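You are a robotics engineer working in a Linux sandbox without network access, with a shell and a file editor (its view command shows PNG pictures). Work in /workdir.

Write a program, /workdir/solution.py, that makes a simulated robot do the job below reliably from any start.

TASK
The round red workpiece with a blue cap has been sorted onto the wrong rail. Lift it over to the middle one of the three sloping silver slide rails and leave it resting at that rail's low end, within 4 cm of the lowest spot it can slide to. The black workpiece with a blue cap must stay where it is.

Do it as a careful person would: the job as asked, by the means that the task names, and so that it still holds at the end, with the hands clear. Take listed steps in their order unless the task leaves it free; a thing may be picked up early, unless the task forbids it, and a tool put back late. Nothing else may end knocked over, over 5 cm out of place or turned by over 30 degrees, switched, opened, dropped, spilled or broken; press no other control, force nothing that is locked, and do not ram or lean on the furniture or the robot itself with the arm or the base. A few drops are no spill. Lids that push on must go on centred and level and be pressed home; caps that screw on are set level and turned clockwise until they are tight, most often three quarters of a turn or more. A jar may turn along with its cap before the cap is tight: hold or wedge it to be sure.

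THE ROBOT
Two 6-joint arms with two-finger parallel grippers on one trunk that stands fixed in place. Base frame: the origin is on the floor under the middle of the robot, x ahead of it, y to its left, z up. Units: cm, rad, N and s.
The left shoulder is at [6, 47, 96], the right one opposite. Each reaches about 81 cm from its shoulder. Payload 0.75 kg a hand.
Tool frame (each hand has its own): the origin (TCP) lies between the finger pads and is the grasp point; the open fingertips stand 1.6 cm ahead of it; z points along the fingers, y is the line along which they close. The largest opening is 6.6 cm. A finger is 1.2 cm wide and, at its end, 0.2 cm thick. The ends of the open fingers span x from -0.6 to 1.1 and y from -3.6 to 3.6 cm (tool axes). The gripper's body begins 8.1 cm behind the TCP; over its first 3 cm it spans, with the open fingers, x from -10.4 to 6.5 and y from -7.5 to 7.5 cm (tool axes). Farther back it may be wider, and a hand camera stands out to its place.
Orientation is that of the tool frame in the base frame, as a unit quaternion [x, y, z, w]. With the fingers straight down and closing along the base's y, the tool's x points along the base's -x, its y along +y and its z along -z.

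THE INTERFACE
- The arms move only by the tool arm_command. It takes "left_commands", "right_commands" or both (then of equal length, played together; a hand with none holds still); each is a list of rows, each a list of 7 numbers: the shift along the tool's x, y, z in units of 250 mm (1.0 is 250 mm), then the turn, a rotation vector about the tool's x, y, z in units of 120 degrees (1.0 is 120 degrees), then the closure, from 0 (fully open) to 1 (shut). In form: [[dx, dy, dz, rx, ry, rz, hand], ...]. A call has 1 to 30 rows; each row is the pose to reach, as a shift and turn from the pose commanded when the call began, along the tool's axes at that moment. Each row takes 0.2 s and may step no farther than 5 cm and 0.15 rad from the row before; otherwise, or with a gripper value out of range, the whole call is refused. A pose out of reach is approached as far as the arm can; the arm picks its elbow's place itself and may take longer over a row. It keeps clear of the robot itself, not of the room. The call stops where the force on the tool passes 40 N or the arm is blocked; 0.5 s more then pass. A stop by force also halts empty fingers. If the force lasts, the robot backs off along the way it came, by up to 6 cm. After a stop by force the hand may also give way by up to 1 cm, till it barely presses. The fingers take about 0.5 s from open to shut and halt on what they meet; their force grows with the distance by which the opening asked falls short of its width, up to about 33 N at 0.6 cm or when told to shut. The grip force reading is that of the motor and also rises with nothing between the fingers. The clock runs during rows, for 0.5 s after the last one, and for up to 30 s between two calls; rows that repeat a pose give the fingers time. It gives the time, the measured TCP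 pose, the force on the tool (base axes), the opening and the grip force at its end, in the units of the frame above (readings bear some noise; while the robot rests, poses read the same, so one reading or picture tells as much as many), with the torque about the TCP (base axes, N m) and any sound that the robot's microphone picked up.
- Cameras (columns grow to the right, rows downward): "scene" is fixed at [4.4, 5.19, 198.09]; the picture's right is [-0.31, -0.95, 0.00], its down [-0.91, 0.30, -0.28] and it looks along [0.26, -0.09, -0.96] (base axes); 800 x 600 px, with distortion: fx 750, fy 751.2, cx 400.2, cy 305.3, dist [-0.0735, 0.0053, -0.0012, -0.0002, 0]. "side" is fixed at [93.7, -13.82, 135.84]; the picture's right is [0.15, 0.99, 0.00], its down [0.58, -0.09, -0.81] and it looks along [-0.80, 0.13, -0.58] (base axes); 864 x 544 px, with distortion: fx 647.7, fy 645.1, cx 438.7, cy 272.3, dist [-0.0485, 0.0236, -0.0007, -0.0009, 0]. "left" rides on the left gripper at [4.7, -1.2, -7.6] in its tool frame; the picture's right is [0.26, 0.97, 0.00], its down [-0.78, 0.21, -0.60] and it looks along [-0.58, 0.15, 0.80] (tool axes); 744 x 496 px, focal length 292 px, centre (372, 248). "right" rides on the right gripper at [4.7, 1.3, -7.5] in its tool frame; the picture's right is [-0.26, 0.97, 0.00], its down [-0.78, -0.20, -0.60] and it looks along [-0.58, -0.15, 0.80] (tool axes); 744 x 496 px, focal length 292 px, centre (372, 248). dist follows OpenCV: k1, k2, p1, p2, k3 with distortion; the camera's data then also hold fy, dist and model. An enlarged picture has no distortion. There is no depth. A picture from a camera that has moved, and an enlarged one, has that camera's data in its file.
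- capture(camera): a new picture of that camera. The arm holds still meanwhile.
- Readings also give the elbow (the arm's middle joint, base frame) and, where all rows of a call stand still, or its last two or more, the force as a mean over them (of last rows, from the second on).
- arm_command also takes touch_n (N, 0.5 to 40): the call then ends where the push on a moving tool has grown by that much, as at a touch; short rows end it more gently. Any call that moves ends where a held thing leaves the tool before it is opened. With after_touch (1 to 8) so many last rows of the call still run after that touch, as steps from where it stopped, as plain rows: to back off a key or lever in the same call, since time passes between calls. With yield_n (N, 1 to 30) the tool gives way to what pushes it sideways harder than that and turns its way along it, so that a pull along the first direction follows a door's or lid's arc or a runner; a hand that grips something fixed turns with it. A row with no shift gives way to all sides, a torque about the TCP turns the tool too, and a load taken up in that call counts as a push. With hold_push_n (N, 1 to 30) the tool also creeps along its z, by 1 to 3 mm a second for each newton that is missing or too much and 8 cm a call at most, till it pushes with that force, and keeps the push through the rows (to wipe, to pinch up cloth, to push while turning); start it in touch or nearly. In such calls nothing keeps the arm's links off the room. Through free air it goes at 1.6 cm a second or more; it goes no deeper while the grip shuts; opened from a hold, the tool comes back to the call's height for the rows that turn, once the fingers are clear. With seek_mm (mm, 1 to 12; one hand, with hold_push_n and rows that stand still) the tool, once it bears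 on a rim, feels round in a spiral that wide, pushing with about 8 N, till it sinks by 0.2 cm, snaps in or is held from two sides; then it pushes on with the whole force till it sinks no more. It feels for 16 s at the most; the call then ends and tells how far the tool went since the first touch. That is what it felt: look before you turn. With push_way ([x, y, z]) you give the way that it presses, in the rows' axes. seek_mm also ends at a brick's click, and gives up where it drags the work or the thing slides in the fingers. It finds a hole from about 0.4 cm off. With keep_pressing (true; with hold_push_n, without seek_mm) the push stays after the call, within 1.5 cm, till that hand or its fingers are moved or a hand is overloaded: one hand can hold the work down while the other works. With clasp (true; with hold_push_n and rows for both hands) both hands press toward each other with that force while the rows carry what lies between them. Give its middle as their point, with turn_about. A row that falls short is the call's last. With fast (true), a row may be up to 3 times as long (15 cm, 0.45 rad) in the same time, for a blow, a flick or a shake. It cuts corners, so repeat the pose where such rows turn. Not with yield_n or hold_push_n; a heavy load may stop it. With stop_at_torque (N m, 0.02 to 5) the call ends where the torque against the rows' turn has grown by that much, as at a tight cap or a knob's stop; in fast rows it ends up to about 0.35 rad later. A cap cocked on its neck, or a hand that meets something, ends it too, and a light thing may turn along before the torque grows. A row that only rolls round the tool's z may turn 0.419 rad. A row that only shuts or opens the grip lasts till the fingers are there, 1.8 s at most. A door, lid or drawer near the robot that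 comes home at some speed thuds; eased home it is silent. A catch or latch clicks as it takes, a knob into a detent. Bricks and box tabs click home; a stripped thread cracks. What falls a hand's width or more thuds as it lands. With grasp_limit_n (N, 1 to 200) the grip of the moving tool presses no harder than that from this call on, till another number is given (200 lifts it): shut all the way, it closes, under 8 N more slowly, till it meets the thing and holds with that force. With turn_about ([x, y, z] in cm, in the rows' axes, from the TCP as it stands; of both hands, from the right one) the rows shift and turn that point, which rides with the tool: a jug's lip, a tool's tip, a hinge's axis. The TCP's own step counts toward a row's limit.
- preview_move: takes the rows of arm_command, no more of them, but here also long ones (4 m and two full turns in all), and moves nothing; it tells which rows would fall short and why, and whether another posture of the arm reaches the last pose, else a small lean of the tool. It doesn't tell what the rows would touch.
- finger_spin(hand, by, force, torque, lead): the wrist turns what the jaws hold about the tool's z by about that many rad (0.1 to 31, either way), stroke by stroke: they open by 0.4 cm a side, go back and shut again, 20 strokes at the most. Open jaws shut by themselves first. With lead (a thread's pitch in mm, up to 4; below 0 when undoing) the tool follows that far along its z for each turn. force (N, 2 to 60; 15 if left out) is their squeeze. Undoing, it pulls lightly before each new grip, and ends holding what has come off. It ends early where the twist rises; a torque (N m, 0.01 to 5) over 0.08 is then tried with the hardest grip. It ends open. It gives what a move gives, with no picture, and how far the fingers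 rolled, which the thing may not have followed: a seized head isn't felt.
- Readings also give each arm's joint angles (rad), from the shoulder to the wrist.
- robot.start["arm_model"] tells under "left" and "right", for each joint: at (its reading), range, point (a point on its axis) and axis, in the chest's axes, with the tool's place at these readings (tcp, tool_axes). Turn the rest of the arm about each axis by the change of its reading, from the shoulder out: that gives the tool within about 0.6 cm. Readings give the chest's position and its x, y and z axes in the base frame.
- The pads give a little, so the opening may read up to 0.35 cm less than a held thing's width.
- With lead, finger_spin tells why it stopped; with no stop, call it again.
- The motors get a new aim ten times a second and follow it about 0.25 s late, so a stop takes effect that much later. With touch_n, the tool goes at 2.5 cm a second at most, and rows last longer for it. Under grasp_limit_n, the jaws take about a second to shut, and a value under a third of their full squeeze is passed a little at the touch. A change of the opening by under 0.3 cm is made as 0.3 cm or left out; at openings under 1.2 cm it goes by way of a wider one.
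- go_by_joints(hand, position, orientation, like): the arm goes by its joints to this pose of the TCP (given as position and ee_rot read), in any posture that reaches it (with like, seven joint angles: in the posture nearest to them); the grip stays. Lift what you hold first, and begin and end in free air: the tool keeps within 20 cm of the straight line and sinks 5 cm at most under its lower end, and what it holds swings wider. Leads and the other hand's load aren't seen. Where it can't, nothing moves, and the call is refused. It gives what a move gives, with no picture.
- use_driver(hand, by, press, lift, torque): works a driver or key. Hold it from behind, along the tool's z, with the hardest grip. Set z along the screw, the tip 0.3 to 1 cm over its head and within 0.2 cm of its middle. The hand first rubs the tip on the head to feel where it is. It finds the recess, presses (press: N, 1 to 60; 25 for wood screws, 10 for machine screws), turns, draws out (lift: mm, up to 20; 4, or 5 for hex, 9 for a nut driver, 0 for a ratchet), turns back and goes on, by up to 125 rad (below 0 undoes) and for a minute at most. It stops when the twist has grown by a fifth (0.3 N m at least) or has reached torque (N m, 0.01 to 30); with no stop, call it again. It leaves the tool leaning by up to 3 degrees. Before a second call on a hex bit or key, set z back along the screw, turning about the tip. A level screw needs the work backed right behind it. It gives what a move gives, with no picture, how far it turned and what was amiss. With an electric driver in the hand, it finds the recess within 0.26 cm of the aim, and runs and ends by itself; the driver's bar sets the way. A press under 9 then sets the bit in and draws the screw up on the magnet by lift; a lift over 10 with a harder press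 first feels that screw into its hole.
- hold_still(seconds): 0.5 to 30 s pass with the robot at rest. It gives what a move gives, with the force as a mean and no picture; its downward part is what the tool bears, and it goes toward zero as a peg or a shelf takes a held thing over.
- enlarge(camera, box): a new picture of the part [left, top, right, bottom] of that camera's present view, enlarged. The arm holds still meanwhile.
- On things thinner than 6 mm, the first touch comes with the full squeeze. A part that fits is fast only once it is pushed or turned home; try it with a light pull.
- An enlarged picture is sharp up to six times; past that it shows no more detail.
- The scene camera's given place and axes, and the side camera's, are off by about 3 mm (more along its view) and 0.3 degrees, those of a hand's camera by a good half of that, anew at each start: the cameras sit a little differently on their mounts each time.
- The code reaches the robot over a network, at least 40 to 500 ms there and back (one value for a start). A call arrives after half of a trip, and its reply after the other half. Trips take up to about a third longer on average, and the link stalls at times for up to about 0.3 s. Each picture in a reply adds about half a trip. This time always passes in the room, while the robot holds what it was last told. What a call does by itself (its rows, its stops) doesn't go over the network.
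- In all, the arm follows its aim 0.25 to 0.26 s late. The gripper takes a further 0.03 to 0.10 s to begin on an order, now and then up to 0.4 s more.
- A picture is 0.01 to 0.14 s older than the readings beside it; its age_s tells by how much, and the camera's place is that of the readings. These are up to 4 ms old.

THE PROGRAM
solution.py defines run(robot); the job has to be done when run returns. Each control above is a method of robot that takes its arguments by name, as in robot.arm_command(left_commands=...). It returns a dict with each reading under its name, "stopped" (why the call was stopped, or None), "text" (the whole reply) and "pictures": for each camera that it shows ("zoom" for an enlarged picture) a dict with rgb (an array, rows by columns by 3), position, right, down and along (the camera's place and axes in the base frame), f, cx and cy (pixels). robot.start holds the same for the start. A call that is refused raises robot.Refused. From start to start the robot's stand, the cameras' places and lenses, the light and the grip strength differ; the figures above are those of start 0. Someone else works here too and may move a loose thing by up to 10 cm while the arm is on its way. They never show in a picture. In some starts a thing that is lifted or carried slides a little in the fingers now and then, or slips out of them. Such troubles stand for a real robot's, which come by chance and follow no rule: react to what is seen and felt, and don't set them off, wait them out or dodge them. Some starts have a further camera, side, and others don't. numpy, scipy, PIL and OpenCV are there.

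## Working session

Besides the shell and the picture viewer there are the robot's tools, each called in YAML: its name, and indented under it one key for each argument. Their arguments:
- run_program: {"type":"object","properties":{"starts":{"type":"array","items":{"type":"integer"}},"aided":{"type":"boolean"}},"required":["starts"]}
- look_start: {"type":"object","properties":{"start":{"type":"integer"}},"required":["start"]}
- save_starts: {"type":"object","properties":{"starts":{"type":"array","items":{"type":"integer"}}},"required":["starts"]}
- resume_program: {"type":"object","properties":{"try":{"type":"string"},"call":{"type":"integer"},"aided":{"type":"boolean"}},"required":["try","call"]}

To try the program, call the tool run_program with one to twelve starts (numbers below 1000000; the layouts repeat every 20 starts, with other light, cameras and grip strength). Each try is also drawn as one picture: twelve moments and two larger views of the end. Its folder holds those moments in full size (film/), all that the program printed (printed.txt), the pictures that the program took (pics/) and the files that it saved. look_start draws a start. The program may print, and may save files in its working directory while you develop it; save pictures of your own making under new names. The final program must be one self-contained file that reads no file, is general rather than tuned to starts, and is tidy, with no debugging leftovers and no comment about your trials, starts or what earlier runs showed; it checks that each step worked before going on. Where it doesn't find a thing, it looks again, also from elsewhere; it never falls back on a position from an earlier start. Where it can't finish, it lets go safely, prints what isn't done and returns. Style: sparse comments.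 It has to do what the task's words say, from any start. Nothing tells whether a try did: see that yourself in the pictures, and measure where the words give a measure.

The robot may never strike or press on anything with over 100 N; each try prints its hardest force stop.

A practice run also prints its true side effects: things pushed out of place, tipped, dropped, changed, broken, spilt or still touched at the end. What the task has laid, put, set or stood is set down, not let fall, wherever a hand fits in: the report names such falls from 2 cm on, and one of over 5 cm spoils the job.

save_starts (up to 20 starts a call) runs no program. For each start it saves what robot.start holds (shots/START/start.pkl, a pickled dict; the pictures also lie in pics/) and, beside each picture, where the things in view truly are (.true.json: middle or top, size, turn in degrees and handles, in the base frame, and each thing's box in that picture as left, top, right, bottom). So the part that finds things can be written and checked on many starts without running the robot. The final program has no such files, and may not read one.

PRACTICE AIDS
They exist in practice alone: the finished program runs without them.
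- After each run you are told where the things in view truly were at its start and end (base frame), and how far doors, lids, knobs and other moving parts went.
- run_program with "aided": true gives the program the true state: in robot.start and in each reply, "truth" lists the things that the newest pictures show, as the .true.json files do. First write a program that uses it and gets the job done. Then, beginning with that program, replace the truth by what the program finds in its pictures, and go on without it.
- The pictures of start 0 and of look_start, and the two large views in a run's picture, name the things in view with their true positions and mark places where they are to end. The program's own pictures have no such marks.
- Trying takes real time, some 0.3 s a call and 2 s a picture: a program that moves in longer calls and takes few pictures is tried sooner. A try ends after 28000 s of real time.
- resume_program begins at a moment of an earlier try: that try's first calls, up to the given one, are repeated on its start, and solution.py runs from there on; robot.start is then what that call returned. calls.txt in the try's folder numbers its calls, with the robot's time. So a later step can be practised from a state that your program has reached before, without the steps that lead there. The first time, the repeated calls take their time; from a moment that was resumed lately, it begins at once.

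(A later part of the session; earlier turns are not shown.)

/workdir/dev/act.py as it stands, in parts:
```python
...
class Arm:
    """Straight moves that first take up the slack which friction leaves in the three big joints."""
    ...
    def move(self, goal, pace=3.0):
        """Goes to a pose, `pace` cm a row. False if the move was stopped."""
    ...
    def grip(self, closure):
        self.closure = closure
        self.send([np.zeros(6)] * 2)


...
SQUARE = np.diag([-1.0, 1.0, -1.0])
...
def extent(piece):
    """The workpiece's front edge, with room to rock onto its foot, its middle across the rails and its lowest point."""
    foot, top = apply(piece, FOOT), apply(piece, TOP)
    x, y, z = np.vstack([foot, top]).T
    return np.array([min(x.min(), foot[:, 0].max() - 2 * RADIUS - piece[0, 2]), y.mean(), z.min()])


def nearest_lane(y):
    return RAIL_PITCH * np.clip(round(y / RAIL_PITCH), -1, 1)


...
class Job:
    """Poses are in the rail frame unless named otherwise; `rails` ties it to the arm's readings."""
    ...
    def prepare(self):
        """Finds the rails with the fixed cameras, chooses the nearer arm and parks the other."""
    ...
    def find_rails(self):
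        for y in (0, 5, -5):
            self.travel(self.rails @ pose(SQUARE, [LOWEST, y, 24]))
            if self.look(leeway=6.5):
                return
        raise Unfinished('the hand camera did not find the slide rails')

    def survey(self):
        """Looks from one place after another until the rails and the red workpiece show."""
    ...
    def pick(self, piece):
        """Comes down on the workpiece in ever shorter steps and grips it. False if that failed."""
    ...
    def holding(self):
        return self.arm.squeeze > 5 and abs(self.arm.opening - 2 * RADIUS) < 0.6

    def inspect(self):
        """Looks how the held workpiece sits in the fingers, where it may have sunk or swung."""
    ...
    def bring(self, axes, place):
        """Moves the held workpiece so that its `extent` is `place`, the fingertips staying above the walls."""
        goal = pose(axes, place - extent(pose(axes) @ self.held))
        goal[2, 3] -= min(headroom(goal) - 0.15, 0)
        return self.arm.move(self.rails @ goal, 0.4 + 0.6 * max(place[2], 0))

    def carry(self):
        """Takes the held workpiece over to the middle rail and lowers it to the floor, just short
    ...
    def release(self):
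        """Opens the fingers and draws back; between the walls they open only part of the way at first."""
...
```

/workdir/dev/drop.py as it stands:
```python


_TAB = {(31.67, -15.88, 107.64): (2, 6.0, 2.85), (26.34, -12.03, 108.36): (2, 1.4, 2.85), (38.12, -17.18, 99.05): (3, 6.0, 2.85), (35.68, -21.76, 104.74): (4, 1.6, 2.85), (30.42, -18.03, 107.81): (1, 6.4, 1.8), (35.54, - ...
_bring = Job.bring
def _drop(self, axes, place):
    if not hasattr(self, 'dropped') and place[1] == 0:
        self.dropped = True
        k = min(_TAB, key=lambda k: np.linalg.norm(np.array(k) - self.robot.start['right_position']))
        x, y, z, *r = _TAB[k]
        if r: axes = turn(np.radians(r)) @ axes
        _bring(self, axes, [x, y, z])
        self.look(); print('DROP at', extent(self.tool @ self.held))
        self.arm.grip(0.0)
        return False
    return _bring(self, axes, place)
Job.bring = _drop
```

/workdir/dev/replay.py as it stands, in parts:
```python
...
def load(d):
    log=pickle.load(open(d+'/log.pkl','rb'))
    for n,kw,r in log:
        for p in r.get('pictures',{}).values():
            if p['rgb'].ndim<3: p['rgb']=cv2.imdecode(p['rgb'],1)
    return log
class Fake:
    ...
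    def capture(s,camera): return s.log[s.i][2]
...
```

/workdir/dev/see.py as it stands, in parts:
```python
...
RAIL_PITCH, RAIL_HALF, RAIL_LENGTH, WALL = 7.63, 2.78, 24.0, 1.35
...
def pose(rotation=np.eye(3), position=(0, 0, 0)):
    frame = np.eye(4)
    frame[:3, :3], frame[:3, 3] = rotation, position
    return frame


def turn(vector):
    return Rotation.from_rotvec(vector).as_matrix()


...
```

View /workdir/runs/013_start24/film.png

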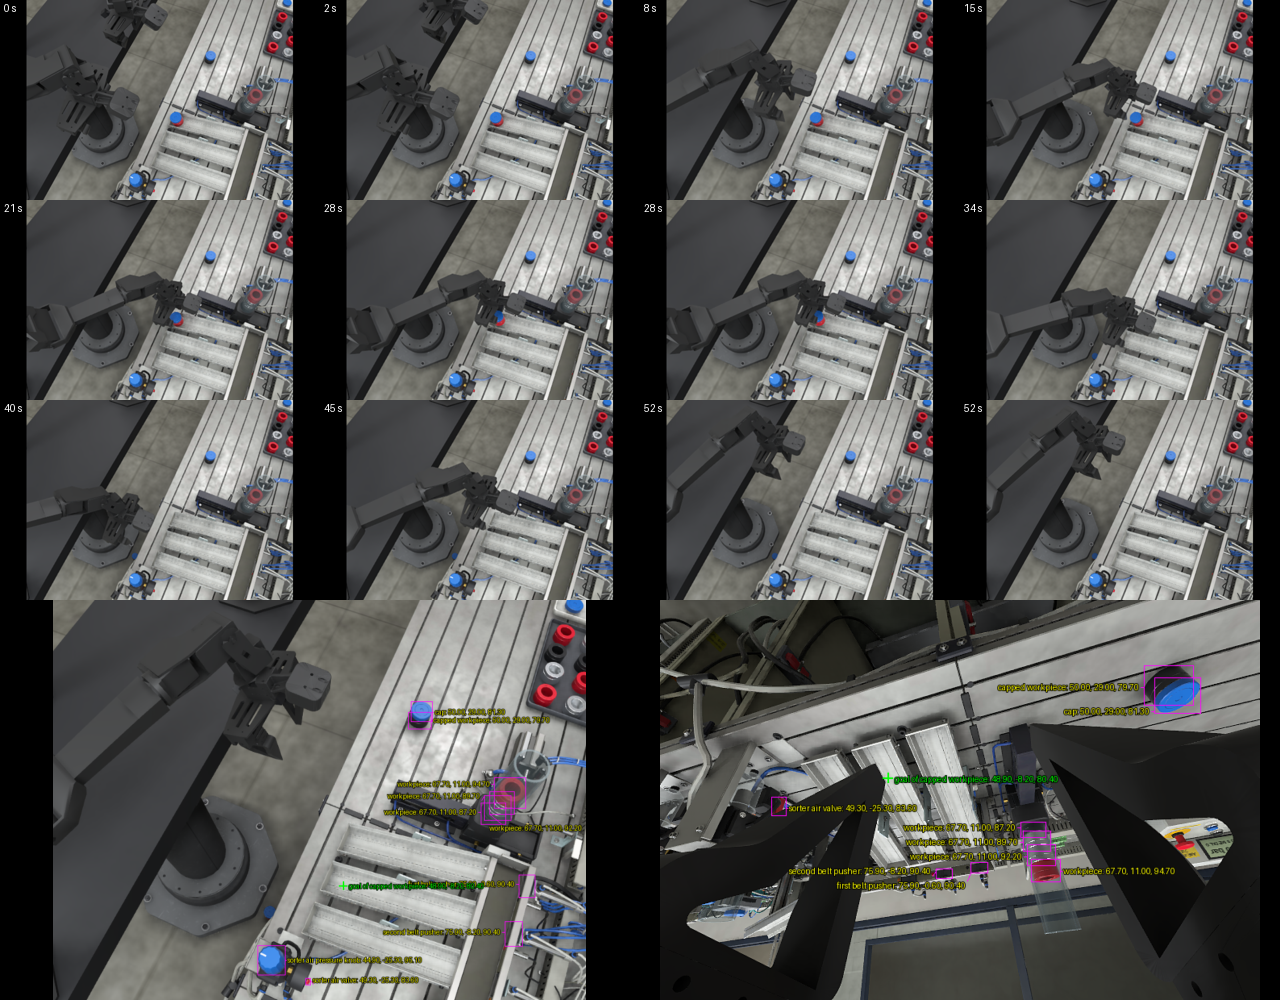

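```bash
cd /workdir && cat runs/013_start24/calls.txt | cut -c1-200 | head -40; cat runs/013_start24/printed.txt; cat dev/sim.py; cat dev/mkdrop.py
```

```text
1 1.2 s arm_command
2 1.6 s capture
3 6.1 s arm_command
4 8.2 s arm_command
5 8.6 s capture
6 12.2 s arm_command
7 12.6 s capture
8 14.9 s arm_command
9 15.4 s capture
10 17.7 s arm_command
11 18.1 s capture
12 20.6 s arm_command
13 21.0 s capture
14 22.9 s arm_command
15 23.2 s capture
16 25.1 s arm_command
17 25.5 s capture
18 27.6 s arm_command
19 28.0 s capture
20 30.9 s arm_command
21 32.4 s arm_command
22 34.1 s arm_command
23 35.4 s arm_command
24 37.3 s arm_command
25 37.7 s capture
26 39.8 s arm_command
27 40.2 s capture
28 42.4 s arm_command
29 42.8 s capture
30 45.3 s arm_command
31 45.7 s capture
32 48.2 s arm_command
33 48.6 s capture
34 50.2 s arm_command
35 51.9 s arm_command
Not done: the red workpiece was not found. {'STOP': 1, 'LOST': 1, 'grip ': 1, 'pick ': 4, 'carry ': 2}
"""My own rough model of rails, workpiece and slack fingers, to compare ways of carrying."""
import mujoco, numpy as np, sys, itertools, multiprocessing as mp
from scipy.spatial.transform import Rotation as R
S=np.radians(21)
def model(mu,cog,pad=1,gap=0.14):
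    g=''
    for m in (-7.63,0,7.63):
        g+='<geom type="box" size=".12 .0278 .004" pos=".12 %f -.004"/>'%(m/100)
        for s in (-1,1): g+='<geom type="box" size=".12 .0009 .00675" pos=".12 %f .00675"/>'%((m+s*2.69)/100)
        g+='<geom type="box" size=".001 .0278 .0065" pos=".001 %f .0065"/>'%(m/100)
    fing=''
    for s in (-1,1):
        v=' '.join('%f %f %f'%(x/100,s*y/100,z/100) for x,y,z in [(-.52,0,0),(.52,0,0),(-.52,.2,0),(.52,.2,0),(-1.4,0,5),(1.4,0,5),(-1.4,1.5,5),(1.4,1.5,5)])
        fing+='<mesh name="f%d" vertex="%s"/>'%(s,v)
    xml=f'''<mujoco><option timestep="0.001" gravity="{-9.81*np.sin(S)} 0 {-9.81*np.cos(S)}" cone="elliptic" integrator="implicitfast"/>
    <default><geom solref="0.006 1" friction="{mu} 0.005 0.0001"/></default><asset>{fing}</asset><worldbody>{g}
    <body name="p"><freejoint/><inertial pos="0 0 {cog/100}" mass="0.03" diaginertia="6e-6 6e-6 6.5e-6"/><geom type="cylinder" size=".0197 .0175" pos="0 0 .0175" friction="0.01 0.005 0.0001"/></body>
    <body name="h"><joint type="slide" axis="1 0 0" armature="1000"/><joint type="slide" axis="0 1 0" armature="1000"/><joint type="slide" axis="0 0 1" armature="1000"/><joint axis="0 0 1" armature="1000"/>
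    <geom type="mesh" mesh="f1" pos="0 {.0197+gap/200} 0" friction="{pad} 0.005 0.0001"/><geom type="mesh" mesh="f-1" pos="0 {-.0197-gap/200} 0" friction="{pad} 0.005 0.0001"/></body>
    </worldbody></mujoco>'''
    return mujoco.MjModel.from_xml_string(xml)
def path(v,y0=7.63,y1=0,dt=0.001):
    t=np.arange(0,(y0-y1)/v+1.8,dt); y=np.maximum(y0-v*t,y1)
    for _ in range(2):
        k=np.exp(-np.arange(600)*dt/0.06); k/=k.sum(); y=np.convolve(np.r_[np.full(599,y0),y],k,'valid')
    return y
def drop(m,yaw,c,v,front,ydrop,off=0,still=False,tip=1.65):
    d=mujoco.MjData(m); y=np.full(1500,ydrop) if still else path(v); i0=0 if still else int(np.argmax(y<=ydrop)); y=y[i0:i0+1300]; vy=np.gradient(y)/0.001
    x=front+1.97; z=1.35+c; q=R.from_rotvec([0,0,yaw])
    d.qpos[:3]=np.array([x,y[0],z])/100; d.qvel[1]=vy[0]/100; o=q.apply([off,0,0])
    for k in range(len(y)):
        d.qpos[7:11]=[(x+o[0])/100,(y[k]+o[1])/100,(z+tip)/100,yaw]; d.qvel[6:10]=[0,vy[k]/100,0,0]
        mujoco.mj_step(m,d)
        if d.qpos[2]<-0.015: return 'O'
    p=d.qpos[:3]*100; a=R.from_quat(d.qpos[[4,5,6,3]]).as_matrix()[:,2]; t=np.degrees(np.arccos(min(a[2],1)))
    if (p+1.75*a)[0]<-0.5: return 'O'
    if t<8: return '.' if p[2]<0.5 else 'w'
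    return 'l' if t<35 else 'X'
YS=np.arange(7.4,0.1,-0.4)
def row(a):
    yaw,c,v,front,still=a; out=[]
    for prm in ((0.15,1.7,1,0.14),(0.25,1.8,1,0.5),(0.15,1.8,0.3,0.14),(0.3,1.7,0.1,0.2)):
        m=model(*prm); rng=np.random.default_rng(1)
        out.append(''.join(drop(m,np.radians(yaw),c+rng.normal()*0.12,v,front,y,rng.normal()*0.15,still) for y in YS))
    s=''.join(out); return '%3d c%.1f v%2d f%d s%d %s O%2d X%2d'%(yaw,c,v,front,still,' '.join(out),100*s.count('O')/len(s),100*s.count('X')/len(s))
if __name__=='__main__':
    with mp.Pool(2) as P:
        for r in P.imap(row,list(itertools.product(*eval(sys.argv[1])))): print(r,flush=True)
import pickle,sys,json
plan=eval(sys.argv[1])
tab={}
for s,v in plan.items():
    d=pickle.load(open('/workdir/shots/%d/start.pkl'%s,'rb')); tab[tuple(float(x) for x in d['right_position'])]=v
open('/workdir/dev/drop.py','w').write('''

_TAB = %r
_bring = Job.bring
def _drop(self, axes, place):
    if not hasattr(self, 'dropped') and place[1] == 0:
        self.dropped = True
        k = min(_TAB, key=lambda k: np.linalg.norm(np.array(k) - self.robot.start['right_position']))
        x, y, z, *r = _TAB[k]
        if r: axes = turn(np.radians(r)) @ axes
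        _bring(self, axes, [x, y, z])
        self.look(); print('DROP at', extent(self.tool @ self.held))
        self.arm.grip(0.0)
        return False
    return _bring(self, axes, place)
Job.bring = _drop
''' % tab)
```

```bash
cd /workdir && cat > dev/t15.py <<'E'
import pickle,glob,numpy as np
for d in sorted(glob.glob('runs/*/log.pkl')):
    if not any(d.split('/')[1].endswith('start%d'%s) for s in (3,11,20,24,27)): continue
    log=pickle.load(open(d,'rb')); cl=0; out=[]
    for i,(n,kw,r) in enumerate(log):
        if 'right_commands' in kw: cl=kw['right_commands'][-1][6]
        if cl>0.9 and 'right_gripper_width' in r:
            out.append('%s%.2f/%d%s'%(n[0],r['right_gripper_width'],r['right_finger_force'],'!' if r.get('stopped') else ''))
        elif out and out[-1]!='|': out.append('|')
    print(d.split('/')[1],' '.join(out))
E
python3 dev/t15.py | cut -c1-700
```

```text
006_start3 a3.91/19 | a3.91/19 | a3.86/20 | a3.86/20 | a3.86/19 | a3.86/19 | a3.86/20 | a3.86/20 | a3.86/19 | a3.86/19 | a3.89/19 | a3.93/20 | a3.91/20 |
007_start3 
008_start3 a3.91/20 | a0.00/14! a0.00/14 | a3.91/20 | a3.91/19 | a3.91/20 | a3.91/20 | a3.91/19 | a3.91/20 |
009_start11 a3.90/32 | a0.00/24! a0.00/24 |
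010_start11 a3.90/33 | a3.90/32 | a3.90/32 | a3.90/32 | a3.90/32 | a3.90/33 |
010_start20 a3.90/33 | a4.04/0 | a0.00/25! a0.00/24 | a3.89/32 | a3.89/32 | a3.89/33 | a3.89/32 | a3.89/32 | a3.89/32 |
010_start3 a3.93/19 | a3.93/19 | a0.00/15! a0.00/15 |
013_start24 a3.90/33 | a3.90/33 | a0.00/25! a0.00/25 |
013_start27 a3.90/32 | a0.00/24! a0.00/24 | a3.88/33 | a3.88/32 | a3.88/33 | a3.88/32 | a3.88/32 | a3.88/33 |
```

```bash
cd /workdir && sed -n '/^grip/,$p' runs/010_start20/out.txt | head -22 | cut -c1-220; sed -n 14,26p runs/010_start20/calls.txt; echo; sed -n '/^grip/,$p' runs/010_start3/out.txt | head -22 | cut -c1-220; sed -n 14,26p runs/010_start3/calls.txt;  echo; sed -n '/^grip/,$p' runs/013_start27/out.txt | head -12 | cut -c1-220; cat dev/replay.py
```

```text
grip 3.9 33.4
  #18 [([37.8, -0.7, 81.3], 21), ([40.0, 29.0, 79.7], 0)]
  look wide 0 share 0.91 ends 38 change [ 0.01 -0.   -0.  ] [-0.02 -0.03 -0.02] tool [2.46 7.61 3.06] [-0.36  0.13  0.2 ]
  held [-0.14 -0.18  3.34] [ 0.11  0.06 -0.99] 0.68 3.9
carry low -0.52 y 7.53 front 0.28 room 0.09 False
    mv [ -3.25 -45.9  -48.77] [ -3. -37. -70.] [0 1 1] [0.13 4.25 2.69] [-1.5, -2.4, -8.5]
  #20 [([37.8, -0.6, 81.3], 21), ([40.0, 29.0, 79.7], 0)]
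  look wide 0 share 0.79 ends 30 change [ 0.08 -0.27 -0.08] [-0.46 -0.13 -0.21] tool [4.26 8.06 6.62] [0.42 0.03 0.23]
  held [-0.14 -0.18  3.34] [ 0.11  0.06 -0.99] 0.5 4.04
carry low 3.04 y 8.00 front 2.07 room 3.64 False
  STOP stopped in row 1 (right hand): the held thing left the tool; the commanded pose is now the measured one None
    mv [ 10.08 -24.95  -1.87] [  8. -18.  -1.] [1 1 0] [-0.43  4.06  2.78] [-1.1, -4.0, -8.5]
LOST 0.0
    mv [ 12.87 -29.85  -6.48] [ 14. -26. -12.] [0 0 0] [-0.07  3.99  2.69] [-1.4, -3.2, -8.4]
    mv [  97.76 -285.99  548.08] [ 115. -235.  429.] [1 0 1] [-0.28  3.05 -2.24] [7.4, 19.5, -1.1]
  #26 [([37.8, -0.6, 81.3], 21), ([40.0, 29.0, 79.7], 0)]
  look wide 0 share 0.80 ends 35 change [0.18 0.3  0.03] [ 0.55 -0.29  0.06] tool [-3.44  3.8  12.39] [-0.59  0.2   0.27]
  piece [ 2.21  7.66 -0.05] [ 0.   -0.01  1.  ] 0.85
    mv [ -97.64  172.34 -294.34] [ -83.  190. -351.] [1 1 1] [ 0.68 -1.62  2.58] [-10.7, -20.9, -2.7]
  #28 [([37.8, -0.6, 81.3], 21), ([40.0, 29.0, 79.7], 0)]
  look wide 0 share 0.88 ends 53 change [ 0.01 -0.34  0.11] [-0.69  0.23 -0.2 ] tool [ 2.5   8.08 10.65] [ 1.07 -0.61  0.14]
  piece [ 2.35  7.71 -0.09] [-0.04 -0.05  1.  ] 0.8
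14 20.1 s capture
15 21.6 s arm_command
16 21.9 s capture
17 24.1 s arm_command
18 24.4 s capture
19 26.2 s arm_command
20 26.5 s capture
21 27.9 s arm_command
22 29.2 s arm_command
23 30.8 s arm_command
24 32.0 s arm_command
25 33.7 s arm_command
26 34.0 s capture

grip 3.93 19.6
  #20 [([37.7, -0.7, 81.4], 21), ([40.0, 29.0, 79.7], 0)]
  look wide 0 share 0.86 ends 36 change [ 0.    0.   -0.04] [ 0.09  0.17 -0.04] tool [2.12 7.5  3.26] [-0.36  0.49  0.43]
  held [ 0.34 -0.04  3.01] [-0.1   0.   -0.99] 0.68 3.93
carry low 0.04 y 7.46 front -0.21 room 0.29 False
    mv [-15.91 -35.86 -52.9 ] [-12. -19. -72.] [1 1 1] [0.26 5.9  3.36] [-1.0, -0.8, -11.4]
  #22 [([38.6, -0.6, 84.4], 21), ([40.0, 29.0, 79.7], 0)]
  look wide 0 share 0.83 ends 33 change [-0.03 -0.    0.08] [-0.08  0.11  0.19] tool [4.02 7.61 5.76] [-0.66  0.26  0.08]
  held [-0.07  0.06  3.24] [ 0.01 -0.04 -1.  ] 0.93 3.93
carry low 2.47 y 7.59 front 2.11 room 2.76 False
  STOP stopped in row 6 (right hand): the held thing left the tool; the commanded pose is now the measured one None
    mv [  9.19 -29.97  -1.66] [  7. -29.   0.] [1 1 0] [0.15 4.42 0.73] [4.9, 8.2, -7.4]
LOST 0.0
    mv [ 14.23 -43.62  -5.18] [ 13. -60. -29.] [1 1 1] [-0.42  4.39  2.88] [0.4, -1.1, -10.0]
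    mv [204.93  10.87  59.93] [205.  42.  28.] [0 1 1] [-0.13 -1.83  1.34] [-4.0, -11.6, 0.8]
  #28 [([37.8, -8.3, 81.3], 21), ([40.0, 29.0, 79.7], 0)]
  look wide 0 share 0.83 ends 25 change [-0.21 -0.07 -0.02] [-0.09 -0.01 -0.14] tool [-3.74  3.6  11.61] [-0.69  0.39  0.82]
  piece [ 2.14  0.01 -0.03] [0.01 0.01 1.  ] 0.83
The red workpiece rests at the low end of the middle rail.
    mv [  72.66 -170.2   -77.82] [  77. -115. -165.] [0 1 1] [-0.21  3.81  2.63] [0.3, -0.7, -8.8]
14 16.7 s capture
15 18.5 s arm_command
16 18.7 s capture
17 20.6 s arm_command
18 20.8 s capture
19 22.4 s arm_command
20 22.6 s capture
21 24.3 s arm_command
22 24.5 s capture
23 27.3 s arm_command
24 28.6 s arm_command
25 31.0 s arm_command
26 32.3 s arm_command

grip 3.9 32.8
  #18 [([47.8, -0.6, 81.3], 21), ([50.0, 29.0, 79.7], 0)]
  look wide 0 share 0.86 ends 33 change [-0.01 -0.   -0.  ] [-0.09 -0.12  0.11] tool [2.49 7.7  3.04] [ 0.28 -0.25  0.41]
  held [ 0.3  -0.02  3.15] [ 0.   -0.01 -1.  ] 0.8 3.9
carry low -0.13 y 7.67 front 0.23 room 0.07 False
  STOP stopped in row 4 (right hand): the held thing left the tool; the commanded pose is now the measured one None
    mv [  7.31 -32.36  15.69] [  3. -26.   3.] [1 1 0] [-0.77  4.78 -0.22] [20.2, 25.1, -2.3]
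LOST 0.0
    mv [ 12.06 -49.09  17.47] [ 14. -49.  35.] [1 0 1] [-0.79  4.12  0.68] [10.8, 12.8, -3.6]
    mv [  71.63 -436.91  842.57] [  84. -309.  562.] [0 0 1] [ 0.09  3.53 -1.9 ] [11.6, 20.0, -1.3]
  #24 [([47.8, -0.7, 81.3], 21), ([50.0, 29.0, 79.7], 0)]
  look wide 0 share 0.82 ends 32 change [-0.06  0.23  0.04] [ 0.16 -0.13 -0.07] tool [-3.4   3.61 12.38] [-0.68  0.44 -0.07]
import sys, pickle, copy, io, contextlib, time, numpy as np
exec(open('/workdir/dev/see.py').read()); exec(open('/workdir/dev/act.py').read())
np.set_printoptions(precision=2, suppress=True, linewidth=200)
def load(d):
    log=pickle.load(open(d+'/log.pkl','rb'))
    for n,kw,r in log:
        for p in r.get('pictures',{}).values():
            if p['rgb'].ndim<3: p['rgb']=cv2.imdecode(p['rgb'],1)
    return log
class Fake:
    Refused=RuntimeError
    def __init__(s,log): s.log=log; s.start=log[0][2]; s.i=0
    def capture(s,camera): return s.log[s.i][2]
def quiet(f,*a,**k):
    with contextlib.redirect_stdout(io.StringIO()): return f(*a,**k)
def draw(view,rails,name=None,piece=None):
    im=view.rgb[...,::-1].astype(np.uint8).copy()
    if rails is not None:
        at,_=edge_pixels(view,rails); g=view.grey()
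        for p,v in zip(at,sample(g,at)): cv2.circle(im,(int(p[0]*4),int(p[1]*4)),5,(0,255,0) if v>.99 else (0,0,255),-1,cv2.LINE_AA,2)
    if piece is not None:
        for p in view.pixel(apply(piece,rings((RADIUS,0),(RADIUS,BODY),(RADIUS,HEIGHT))))[::4]: cv2.circle(im,(int(p[0]*4),int(p[1]*4)),3,(0,255,255),-1,cv2.LINE_AA,2)
    if name: cv2.imwrite(name,im)
    return im
def looks(d):
    """yields (index, job, previous tool) before each hand picture; rails are set from the fixed camera"""
    log=load(d); rob=Fake(log); job=Job(rob); job.arm=job.arms['right']; first=True; prev=None
    for i,(n,kw,r) in enumerate(log):
        rob.i=i
        if n=='arm_command' and 'right_commands' in kw: job.arm.reading=r
        if n=='capture' and kw['camera']!='right': job.rails=search_rails(View(r['pictures'][kw['camera']]))[1]
        if n=='capture' and kw['camera']=='right':
            yield i,job,prev
            prev=job.arm.tool
```

```bash
cd /workdir && cat > dev/loose.py <<'E'


import os
_CFG = CFG
def _send(self, twists):
    rows = [[*map(float, t[:3] / 25), *map(float, t[3:] / np.radians(120)), self.closure] for t in twists]
    if getattr(self, 'script', None) is not None:
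        k, gap = self.script
        self.script = None
        rows += [list(rows[-1]) for _ in range(max(k + 7 - len(rows), 0))]
        for i, r in enumerate(rows): r[6] = 1 - (gap if i >= k else 3.3) / 6.59
    self.reading = self.robot.arm_command(**{self.hand + '_commands': rows})
    return not self.reading['stopped']
Arm.send = _send

def _truth(job):
    r = job.robot.capture(camera='right')
    return [(t['centre'], t['tilt']) for t in r.get('truth', []) if t['name'] == 'capped workpiece' and t['centre'][1] < 20]

def _sort(self):
    self.prepare(); self.find_rails()
    rng = np.random.default_rng(int(abs(self.robot.start['right_position'][0]) * 100))
    self.res = res = []
    n = 0
    for _ in range(30):
        piece = self.survey()
        front, y, low = extent(piece)
        seated = -0.7 < front < 2.5 and abs(low) < 0.8 and piece[2, 2] > 0.97
        if res and len(res[-1]) < 6: res[-1].append('lane%d' % round(y / RAIL_PITCH) if seated else 'tilt%d' % np.degrees(np.arccos(piece[2, 2]))); print('RES', res[-1])
        if n >= _CFG['n']: return
        if not self.pick(piece):
            self.release(); continue
        src = nearest_lane(y)
        if not seated:
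            self.target = src; self.carry(); self.release(); continue
        dst = 0.0 if src else RAIL_PITCH
        self.target = dst
        yaw, clear = _CFG['yaw'], _CFG['clear']
        self.inspect()
        self.bring(SQUARE, [2, src, WALL + clear])
        axes = turn([0, 0, np.radians(yaw * (1 if src else -1) * (_CFG.get('flip', 1) if not src else 1))]) @ SQUARE
        if not self.holding(): self.release(); continue
        self.inspect()
        if yaw:
            self.bring(axes, [2, src, WALL + clear]); self.inspect()
        if not self.holding(): self.release(); continue
        e = extent(self.tool @ self.held)
        k = int(rng.choice(_CFG['rows'])); gap = float(rng.choice(_CFG['gaps']))
        self.arm.script = k, gap
        goal = pose(axes, [2, dst, WALL + clear] - extent(pose(axes) @ self.held))
        self.arm.move(self.rails @ goal, _CFG['pace'])
        op = self.arm.opening
        print('TRIAL', e, k, gap, op, _truth(self))
        self.arm.grip(1.0)
        n += 1
        res.append([k, gap, round(op, 2), round(e[2], 1), 'held' if self.holding() else 'out'])
        if self.holding(): self.carry()
        self.release()
def _sort2(self):
    try: _sort(self)
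    finally:
        import sys
        for r in self.res: print(*r, file=sys.__stdout__)
        open('res.txt', 'w').write('\n'.join(' '.join(map(str, r)) for r in self.res))
Job.sort = _sort2
E
cat > dev/mkloose.sh <<'E'
#!/bin/bash
cd /workdir
( cat dev/see.py; sed -e 's/lane, last = 0.0, np.inf/lane, last = self.target, np.inf/' dev/act.py; echo "CFG = $1"; cat dev/loose.py dev/tail.py ) > solution.py; python3 -m py_compile solution.py && echo built
E
chmod +x dev/mkloose.sh; dev/mkloose.sh "dict(n=6,yaw=-90,flip=-1,clear=1.5,rows=[1,2,3],gaps=[4.06],pace=2.1)"
```

```text
built
```

run_program:
  starts: [0,1,2]
  aided: true

```text
start 0: the program ran to its end; ended at 49 s after 38 calls; force stops 0; side effects: slide unit was dropped, not set down; picture: runs/014_start0/film.png
truly, at the start (base frame, cm): capped workpiece middle [37.8, -0.6, 81.3], turned -90.0 degrees; second slide rail top [47.3, -8.2, 83.6], turned -90.0 degrees; sorter air pressure knob middle [34.9, -25.3, 95.1], turned to 1440.0 degrees (shut 0.0, open 2400.0); cap middle [37.2, -0.6, 82.8], turned -90.0 degrees; workpiece middle [57.7, 11.0, 94.7], turned 25.0 degrees; workpiece middle [57.7, 11.0, 92.2], turned 2.0 degrees; workpiece middle [57.7, 11.0, 89.7], turned -21.0 degrees; sorter air valve middle [39.3, -25.3, 83.6], turned to 90.0 degrees (shut 0.0, open 90.0); workpiece middle [57.7, 11.0, 87.2], turned -44.0 degrees; cap feeder air pressure knob middle [35.0, -40.5, 93.6], turned to 1440.0 degrees (shut 0.0, open 2400.0); cap middle [40.0, 29.0, 81.3], turned -90.0 degrees; workpiece middle [57.7, 11.0, 82.2], turned -90.0 degrees; capped workpiece middle [40.0, 29.0, 79.7], turned -90.0 degrees; first belt pusher middle [65.9, -0.6, 90.4], slid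 to 0.0 (shut 0.0, open 6.2); second belt pusher middle [65.9, -8.2, 90.4], slid to 0.0 (shut 0.0, open 6.2); cap feeder air valve middle [39.4, -40.5, 82.1], turned to 90.0 degrees (shut 0.0, open 90.0)
truly, at the end (base frame, cm): capped workpiece middle [16.8, -3.5, 6.8], turned 5.0 degrees; second slide rail top [47.3, -8.2, 83.6], turned -90.0 degrees; sorter air pressure knob middle [34.9, -25.3, 95.1], turned to 1440.0 degrees (shut 0.0, open 2400.0); cap middle [40.0, 29.0, 81.3], turned -90.0 degrees; capped workpiece middle [40.0, 29.0, 79.7], turned -90.0 degrees; sorter air valve middle [39.3, -25.3, 83.6], turned to 90.0 degrees (shut 0.0, open 90.0); workpiece middle [57.7, 11.0, 94.7], turned 25.0 degrees; workpiece middle [57.7, 11.0, 92.2], turned 2.0 degrees; workpiece middle [57.7, 11.0, 89.7], turned -21.0 degrees; workpiece middle [57.7, 11.0, 87.2], turned -44.0 degrees; workpiece middle [57.7, 11.0, 82.2], turned -90.0 degrees
truly, parts that move: sorter air pressure knob turns from 0 (shut) to 2400 (open) degrees: 1440 at the start, 1440 to 1440 on the way, 1440 at the end; sorter air valve turns from 0 (shut) to 90 (open) degrees: 90 at the start, 90 to 90 on the way, 90 at the end; cap feeder air pressure knob turns from 0 (shut) to 2400 (open) degrees: 1440 at the start, 1440 to 1440 on the way, 1440 at the end; first belt pusher slides from 0 (shut) to 62 (open) mm: 0 at the start, 0 to 0 on the way, 0 at the end; second belt pusher slides from 0 (shut) to 62 (open) mm: 0 at the start, 0 to 0 on the way, 0 at the end; cap feeder air valve turns from 0 (shut) to 90 (open) degrees: 90 at the start, 90 to 90 on the way, 90 at the end; third belt pusher slides from 0 (shut) to 62 (open) mm: 0 at the start, 0 to 0 on the way, 0 at the end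; workpiece magazine pusher slides from 0 (shut) to 80 (open) mm: 0 at the start, 0 to 0 on the way, 0 at the end
2 4.06 4.08 3.3 out
Not done: the red workpiece was not found. {'grip ': 1, 'pick ': 4}

start 1: the program ran to its end; ended at 79 s after 71 calls; force stops 0; side effects: slide unit on the floor; fitted piston on the floor; slide unit/cap on the floor; picture: runs/014_start1/film.png
truly, at the start (base frame, cm): capped workpiece middle [47.8, -0.6, 81.3], turned -90.0 degrees; second slide rail top [57.3, -8.2, 83.6], turned -90.0 degrees; sorter air pressure knob middle [44.9, -25.3, 95.1], turned to 1440.0 degrees (shut 0.0, open 2400.0); sorter air valve middle [49.3, -25.3, 83.6], turned to 90.0 degrees (shut 0.0, open 90.0); cap feeder air pressure knob middle [45.0, -40.5, 93.6], turned to 1440.0 degrees (shut 0.0, open 2400.0); cap middle [47.2, -0.6, 82.8], turned -90.0 degrees; cap feeder air valve middle [49.4, -40.5, 82.1], turned to 90.0 degrees (shut 0.0, open 90.0); cap middle [50.0, 29.0, 81.3], turned -90.0 degrees; third belt pusher middle [75.9, -15.9, 90.4], slid to 0.0 (shut 0.0, open 6.2); capped workpiece middle [50.0, 29.0, 79.7], turned -90.0 degrees; workpiece magazine pusher middle [60.5, 11.0, 82.2], slid to 0.0 (shut 0.0, open 8.0); second belt pusher middle [75.9, -8.2, 90.4], slid to 0.0 (shut 0.0, open 6.2); workpiece middle [67.7, 11.0, 94.7], turned 25.0 degrees; cap middle [62.8, -48.5, 88.1], turned -5.0 degrees; workpiece middle [67.7, 11.0, 92.2], turned 2.0 degrees; cap middle [62.8, -48.5, 86.8], turned -22.0 degrees
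truly, at the end (base frame, cm): capped workpiece middle [39.6, -10.5, 2.0], turned -164.0 degrees; second slide rail top [57.3, -8.2, 83.6], turned -90.0 degrees; sorter air pressure knob middle [44.9, -25.3, 95.1], turned to 1440.0 degrees (shut 0.0, open 2400.0); cap middle [50.0, 29.0, 81.3], turned -90.0 degrees; capped workpiece middle [50.0, 29.0, 79.7], turned -90.0 degrees; workpiece middle [67.7, 11.0, 94.7], turned 25.0 degrees; workpiece middle [67.7, 11.0, 92.2], turned 2.0 degrees; workpiece middle [67.7, 11.0, 89.7], turned -21.0 degrees; workpiece middle [67.7, 11.0, 87.2], turned -44.0 degrees; sorter air valve middle [49.3, -25.3, 83.6], turned to 90.0 degrees (shut 0.0, open 90.0); first belt pusher middle [75.9, -0.6, 90.4], slid to 0.0 (shut 0.0, open 6.2)
truly, parts that move: sorter air pressure knob turns from 0 (shut) to 2400 (open) degrees: 1440 at the start, 1440 to 1440 on the way, 1440 at the end; sorter air valve turns from 0 (shut) to 90 (open) degrees: 90 at the start, 90 to 90 on the way, 90 at the end; cap feeder air pressure knob turns from 0 (shut) to 2400 (open) degrees: 1440 at the start, 1440 to 1440 on the way, 1440 at the end; cap feeder air valve turns from 0 (shut) to 90 (open) degrees: 90 at the start, 90 to 90 on the way, 90 at the end; third belt pusher slides from 0 (shut) to 62 (open) mm: 0 at the start, 0 to 0 on the way, 0 at the end; workpiece magazine pusher slides from 0 (shut) to 80 (open) mm: 0 at the start, 0 to 0 on the way, 0 at the end; second belt pusher slides from 0 (shut) to 62 (open) mm: 0 at the start, 0 to 0 on the way, 0 at the end; first belt pusher slides from 0 (shut) to 62 (open) mm: 0 at the start, 0 to 0 on the way, 0 at the end
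2 4.06 4.09 3.2 out
Not done: the red workpiece was not found. {'grip ': 1, 'pick ': 18}

start 2: the program ran to its end; ended at 97 s after 80 calls; force stops 0; side effects: slide unit on the floor; fitted piston on the floor; slide unit/cap on the floor; picture: runs/014_start2/film.png
truly, at the start (base frame, cm): capped workpiece middle [42.8, -0.6, 81.3], turned -90.0 degrees; second slide rail top [52.3, -8.2, 83.6], turned -90.0 degrees; sorter air pressure knob middle [39.9, -25.3, 95.1], turned to 1440.0 degrees (shut 0.0, open 2400.0); cap middle [42.2, -0.6, 82.8], turned -90.0 degrees; cap middle [45.0, 29.0, 81.3], turned -90.0 degrees; workpiece magazine pusher middle [55.5, 11.0, 82.2], slid to 0.0 (shut 0.0, open 8.0); capped workpiece middle [45.0, 29.0, 79.7], turned -90.0 degrees; cap feeder air pressure knob middle [40.0, -40.5, 93.6], turned to 1440.0 degrees (shut 0.0, open 2400.0); sorter air valve middle [44.3, -25.3, 83.6], turned to 90.0 degrees (shut 0.0, open 90.0); workpiece middle [62.7, 11.0, 94.7], turned 25.0 degrees; workpiece middle [62.7, 11.0, 92.2], turned 2.0 degrees; workpiece middle [62.7, 11.0, 89.7], turned -21.0 degrees; workpiece middle [62.7, 11.0, 87.2], turned -44.0 degrees; cap feeder air valve middle [44.4, -40.5, 82.1], turned to 90.0 degrees (shut 0.0, open 90.0); first belt pusher middle [70.9, -0.6, 90.4], slid to 0.0 (shut 0.0, open 6.2); second belt pusher middle [70.9, -8.2, 90.4], slid to 0.0 (shut 0.0, open 6.2)
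truly, at the end (base frame, cm): capped workpiece middle [32.6, -24.5, 2.0], turned 75.0 degrees; second slide rail top [52.3, -8.2, 83.6], turned -90.0 degrees; sorter air pressure knob middle [39.9, -25.3, 95.1], turned to 1440.0 degrees (shut 0.0, open 2400.0); workpiece magazine pusher middle [55.5, 11.0, 82.2], slid to 0.0 (shut 0.0, open 8.0); cap middle [45.0, 29.0, 81.3], turned -90.0 degrees; capped workpiece middle [45.0, 29.0, 79.7], turned -90.0 degrees; workpiece middle [62.7, 11.0, 94.7], turned 25.0 degrees; workpiece middle [62.7, 11.0, 92.2], turned 2.0 degrees; sorter air valve middle [44.3, -25.3, 83.6], turned to 90.0 degrees (shut 0.0, open 90.0); workpiece middle [62.7, 11.0, 89.7], turned -21.0 degrees; workpiece middle [62.7, 11.0, 87.2], turned -44.0 degrees; first belt pusher middle [70.9, -0.6, 90.4], slid to 0.0 (shut 0.0, open 6.2)
truly, parts that move: sorter air pressure knob turns from 0 (shut) to 2400 (open) degrees: 1440 at the start, 1440 to 1440 on the way, 1440 at the end; workpiece magazine pusher slides from 0 (shut) to 80 (open) mm: 0 at the start, 0 to 0 on the way, 0 at the end; cap feeder air pressure knob turns from 0 (shut) to 2400 (open) degrees: 1440 at the start, 1440 to 1440 on the way, 1440 at the end; sorter air valve turns from 0 (shut) to 90 (open) degrees: 90 at the start, 90 to 90 on the way, 90 at the end; cap feeder air valve turns from 0 (shut) to 90 (open) degrees: 90 at the start, 90 to 90 on the way, 90 at the end; first belt pusher slides from 0 (shut) to 62 (open) mm: 0 at the start, 0 to 0 on the way, 0 at the end; second belt pusher slides from 0 (shut) to 62 (open) mm: 0 at the start, 0 to 0 on the way, 0 at the end; third belt pusher slides from 0 (shut) to 62 (open) mm: 0 at the start, 0 to 0 on the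 way, 0 at the end
3 4.06 4.09 2.7 out lane0
1 4.06 4.09 3.0 out lane0
3 4.06 4.09 2.8 out
Not done: the red workpiece was not found. {'grip ': 3, 'pick ': 12}
```

```bash
cd /workdir && grep -v '^    mv' runs/014_start1/out.txt | cut -c1-200 | head -90
```

```text
  #3 [([47.8, -0.6, 81.3], 21), ([50.0, 29.0, 79.7], 0)]
rails scene 1.54 [47.32 -8.25 80.63]
  #6 [([47.8, -0.6, 81.3], 21)]
  look wide 0 share 0.79 ends 48 change [-0.68  0.15 -0.45] [-1.23 -2.29 -2.7 ] tool [ 3.75 -0.86 24.25] [0.47 3.24 2.66]
  look wide 1 share 0.79 ends 48 change [-0.68  0.15 -0.45] [-1.23 -2.29 -2.7 ] tool [ 3.75 -0.86 24.25] [0.47 3.24 2.66]
  #8 [([47.8, -0.6, 81.3], 21), ([50.0, 29.0, 79.7], 0)]
  look wide 0 share 0.80 ends 48 change [-0.79  0.04  0.02] [ 1.42 -0.09  0.56] tool [-2.5   4.19 11.78] [-1.59  0.06 -0.37]
  piece [2.12 7.7  0.06] [ 0.01 -0.02  1.  ] 0.92
  #10 [([47.8, -0.6, 81.3], 21), ([50.0, 29.0, 79.7], 0)]
  look wide 0 share 0.89 ends 51 change [-0.26  0.19  0.02] [-0.62  0.38 -0.38] tool [ 2.44  7.63 10.39] [ 0.72 -0.76  0.24]
  piece [ 2.03  7.65 -0.06] [ 0.08 -0.02  1.  ] 0.74
pick 7.0 [0.06 0.03 7.14]
  #12 [([47.8, -0.6, 81.3], 21), ([50.0, 29.0, 79.7], 0)]
  look wide 0 share 0.88 ends 52 change [-0.12  0.04 -0.09] [-0.08 -0.06  0.25] tool [3.01 7.65 6.27] [ 0.24  0.12 -0.35]
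  piece [2.04 7.6  0.09] [0.04 0.   1.  ] 0.84
pick 2.76 [-0.58  0.05  3.02]
  #14 [([47.8, -0.6, 81.3], 21), ([50.0, 29.0, 79.7], 0)]
  look wide 0 share 0.85 ends 35 change [-0.1  -0.04  0.03] [ 0.47 -0.   -0.02] tool [2.27 7.73 3.88] [-0.86  0.44  0.03]
  piece [ 2.2   7.62 -0.09] [-0.01  0.01  1.  ] 0.86
pick 0.91 [0.21 0.09 0.63]
  #16 [([47.8, -0.6, 81.3], 21), ([50.0, 29.0, 79.7], 0)]
  look wide 0 share 0.87 ends 32 change [ 0.02  0.04 -0.01] [0.09 0.18 0.1 ] tool [2.74 7.69 3.77] [ 0.48 -0.4  -0.02]
  piece [ 2.25  7.61 -0.13] [-0.03  0.01  1.  ] 0.86
pick 0.0 [-0.24  0.06  0.52]
  #18 [([47.8, -0.6, 81.3], 21), ([50.0, 29.0, 79.7], 0)]
  look wide 0 share 0.83 ends 28 change [-0.43 -0.01  0.02] [-0.14 -0.05  0.07] tool [2.83 7.51 2.8 ] [-0.02  0.21  0.28]
  piece [ 2.64  7.62 -0.12] [-0.02  0.01  1.  ] 0.86
pick 0.0 [ 0.07 -0.11 -0.45]
  #20 [([47.8, -0.6, 81.3], 21), ([50.0, 29.0, 79.7], 0)]
  look wide 0 share 0.87 ends 39 change [ 0.45 -0.03  0.02] [-0.19 -0.07 -0.07] tool [2.18 7.52 4.34] [-0.26  0.16 -0.03]
  piece [ 2.17  7.61 -0.06] [-0.    0.01  1.  ] 0.86
pick 1.5 [ 0.29 -0.11  1.09]
  #22 [([47.8, -0.6, 81.3], 21), ([50.0, 29.0, 79.7], 0)]
  look wide 0 share 0.85 ends 31 change [-0.46  0.01 -0.01] [-0.05 -0.07  0.  ] tool [2.67 7.3  2.91] [-0.91  0.55 -0.01]
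  piece [ 2.64  7.6  -0.1 ] [-0.01  0.01  1.  ] 0.82
pick 0.04 [ 0.25 -0.31 -0.34]
  #24 [([47.8, -0.6, 81.3], 21), ([50.0, 29.0, 79.7], 0)]
  look wide 0 share 0.89 ends 41 change [ 0.45  0.03 -0.01] [-0.04  0.13 -0.14] tool [2.63 7.74 5.  ] [ 0.56 -0.35  0.2 ]
  piece [ 2.19  7.62 -0.01] [-0.01 -0.    1.  ] 0.84
pick 1.5 [-0.17  0.12  1.75]
  #26 [([47.8, -0.6, 81.3], 21), ([50.0, 29.0, 79.7], 0)]
  look wide 0 share 0.84 ends 30 change [-0.04 -0.04  0.02] [ 0.13 -0.01  0.12] tool [1.97 7.44 2.93] [-0.94  0.57  0.35]
  piece [ 2.21  7.63 -0.1 ] [-0.01 -0.    1.  ] 0.86
pick 0.34 [ 0.52 -0.19 -0.32]
  #28 [([47.8, -0.6, 81.3], 21), ([50.0, 29.0, 79.7], 0)]
  look wide 0 share 0.89 ends 43 change [ 0.05  0.07 -0.01] [-0.08  0.06 -0.13] tool [2.61 7.59 4.99] [ 0.44 -0.29 -0.13]
  piece [2.16 7.62 0.  ] [-0. -0.  1.] 0.85
pick 1.5 [-0.15 -0.02  1.74]
  #30 [([47.8, -0.6, 81.3], 21), ([50.0, 29.0, 79.7], 0)]
  look wide 0 share 0.85 ends 30 change [-0.05 -0.02 -0.01] [ 0.12 -0.08  0.19] tool [2.29 7.44 3.06] [-0.46  0.36 -0.05]
  piece [ 2.22  7.59 -0.12] [-0.01  0.01  1.  ] 0.81
pick 0.33 [ 0.21 -0.18 -0.19]
  #32 [([47.8, -0.6, 81.3], 21), ([50.0, 29.0, 79.7], 0)]
  look wide 0 share 0.86 ends 37 change [ 0.03 -0.02  0.05] [ 0.06  0.08 -0.02] tool [2.44 7.68 4.5 ] [-0.27 -0.05  0.04]
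  piece [ 2.21  7.63 -0.09] [-0.01  0.    1.  ] 0.87
pick 1.5 [0.04 0.04 1.25]
  #34 [([47.8, -0.6, 81.3], 21), ([50.0, 29.0, 79.7], 0)]
  look wide 0 share 0.87 ends 36 change [-0.03 -0.03 -0.04] [-0.2  -0.11 -0.01] tool [2.   7.19 2.96] [-0.99  0.84  0.24]
  piece [ 2.2   7.63 -0.08] [-0. -0.  1.] 0.83
pick 0.11 [ 0.49 -0.42 -0.29]
  #36 [([47.8, -0.6, 81.3], 21), ([50.0, 29.0, 79.7], 0)]
  look wide 0 share 0.88 ends 40 change [ 0.04  0.05 -0.  ] [0.26 0.04 0.  ] tool [2.57 7.49 4.34] [-0.08  0.02  0.11]
  piece [ 2.19  7.64 -0.06] [-0.01 -0.01  1.  ] 0.83
pick 1.5 [-0.09 -0.14  1.09]
  #40 [([47.8, -0.6, 81.3], 21), ([50.0, 29.0, 79.7], 0)]
  look wide 0 share 0.76 ends 28 change [ 0.49 -0.29  0.1 ] [ 0.23 -0.38  0.18] tool [-4.06  4.08 12.29] [-0.82  0.61 -0.2 ]
  piece [ 2.2   7.68 -0.04] [ 0.   -0.01  1.  ] 0.97
  #42 [([47.8, -0.6, 81.3], 21), ([50.0, 29.0, 79.7], 0)]
  look wide 0 share 0.74 ends 51 change [-0.2   0.24 -0.45] [ 2.29 -1.23 -0.03] tool [ 2.68  8.05 10.25] [-2.3   1.16  0.26]
  piece [ 2.28  7.76 -0.2 ] [ 0.   -0.02  1.  ] 0.71
pick 7.0 [-0.09  0.34  7.  ]
  #44 [([47.8, -0.6, 81.3], 21), ([50.0, 29.0, 79.7], 0)]
  look wide 0 share 0.89 ends 46 change [-0.21  0.12  0.34] [-2.67  1.75 -0.21] tool [2.73 7.39 6.05] [ 2.42 -1.49  0.16]
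  piece [ 2.19  7.6  -0.  ] [-0.01  0.    1.  ] 0.88
pick 2.7 [-0.27 -0.21  2.8 ]
  #46 [([47.8, -0.6, 81.3], 21), ([50.0, 29.0, 79.7], 0)]
  look wide 0 share 0.89 ends 35 change [-0.09 -0.05  0.  ] [ 0.14 -0.1   0.05] tool [2.62 7.66 4.03] [ 0.37 -0.27  0.03]
  piece [ 2.24  7.66 -0.08] [-0.02 -0.01  1.  ] 0.84
pick 0.81 [-0.12  0.02  0.78]
  #48 [([47.8, -0.6, 81.3], 21), ([50.0, 29.0, 79.7], 0)]
  look wide 0 share 0.85 ends 31 change [-0.01 -0.01 -0.03] [ 0.1  -0.17  0.01] tool [2.68 7.68 3.23] [-0.37  0.25 -0.2 ]
  piece [ 2.24  7.61 -0.12] [-0.02  0.01  1.  ] 0.87
pick 0.0 [-0.18  0.04 -0.02]
grip 3.89 31.7
  #50 [([47.8, -0.6, 81.3], 21), ([50.0, 29.0, 79.7], 0)]
  look wide 0 share 0.82 ends 31 change [-0.02  0.02  0.02] [-0.04 -0.03 -0.12] tool [2.71 7.7  3.19] [-0.36  0.28 -0.2 ]
  held [ 0.42 -0.04  3.33] [ 0.03 -0.   -1.  ] 0.76 3.89
  #52 [([48.4, -0.5, 84.9], 21), ([50.0, 29.0, 79.7], 0)]
  look wide 0 share 0.86 ends 40 change [ 0.09  0.02 -0.08] [-0.43 -0.24 -0.06] tool [4.59 7.71 6.34] [ 0.3   0.3  -0.18]
  held [ 0.48 -0.05  3.3 ] [ 0.01  0.01 -1.  ] 0.83 3.89
```

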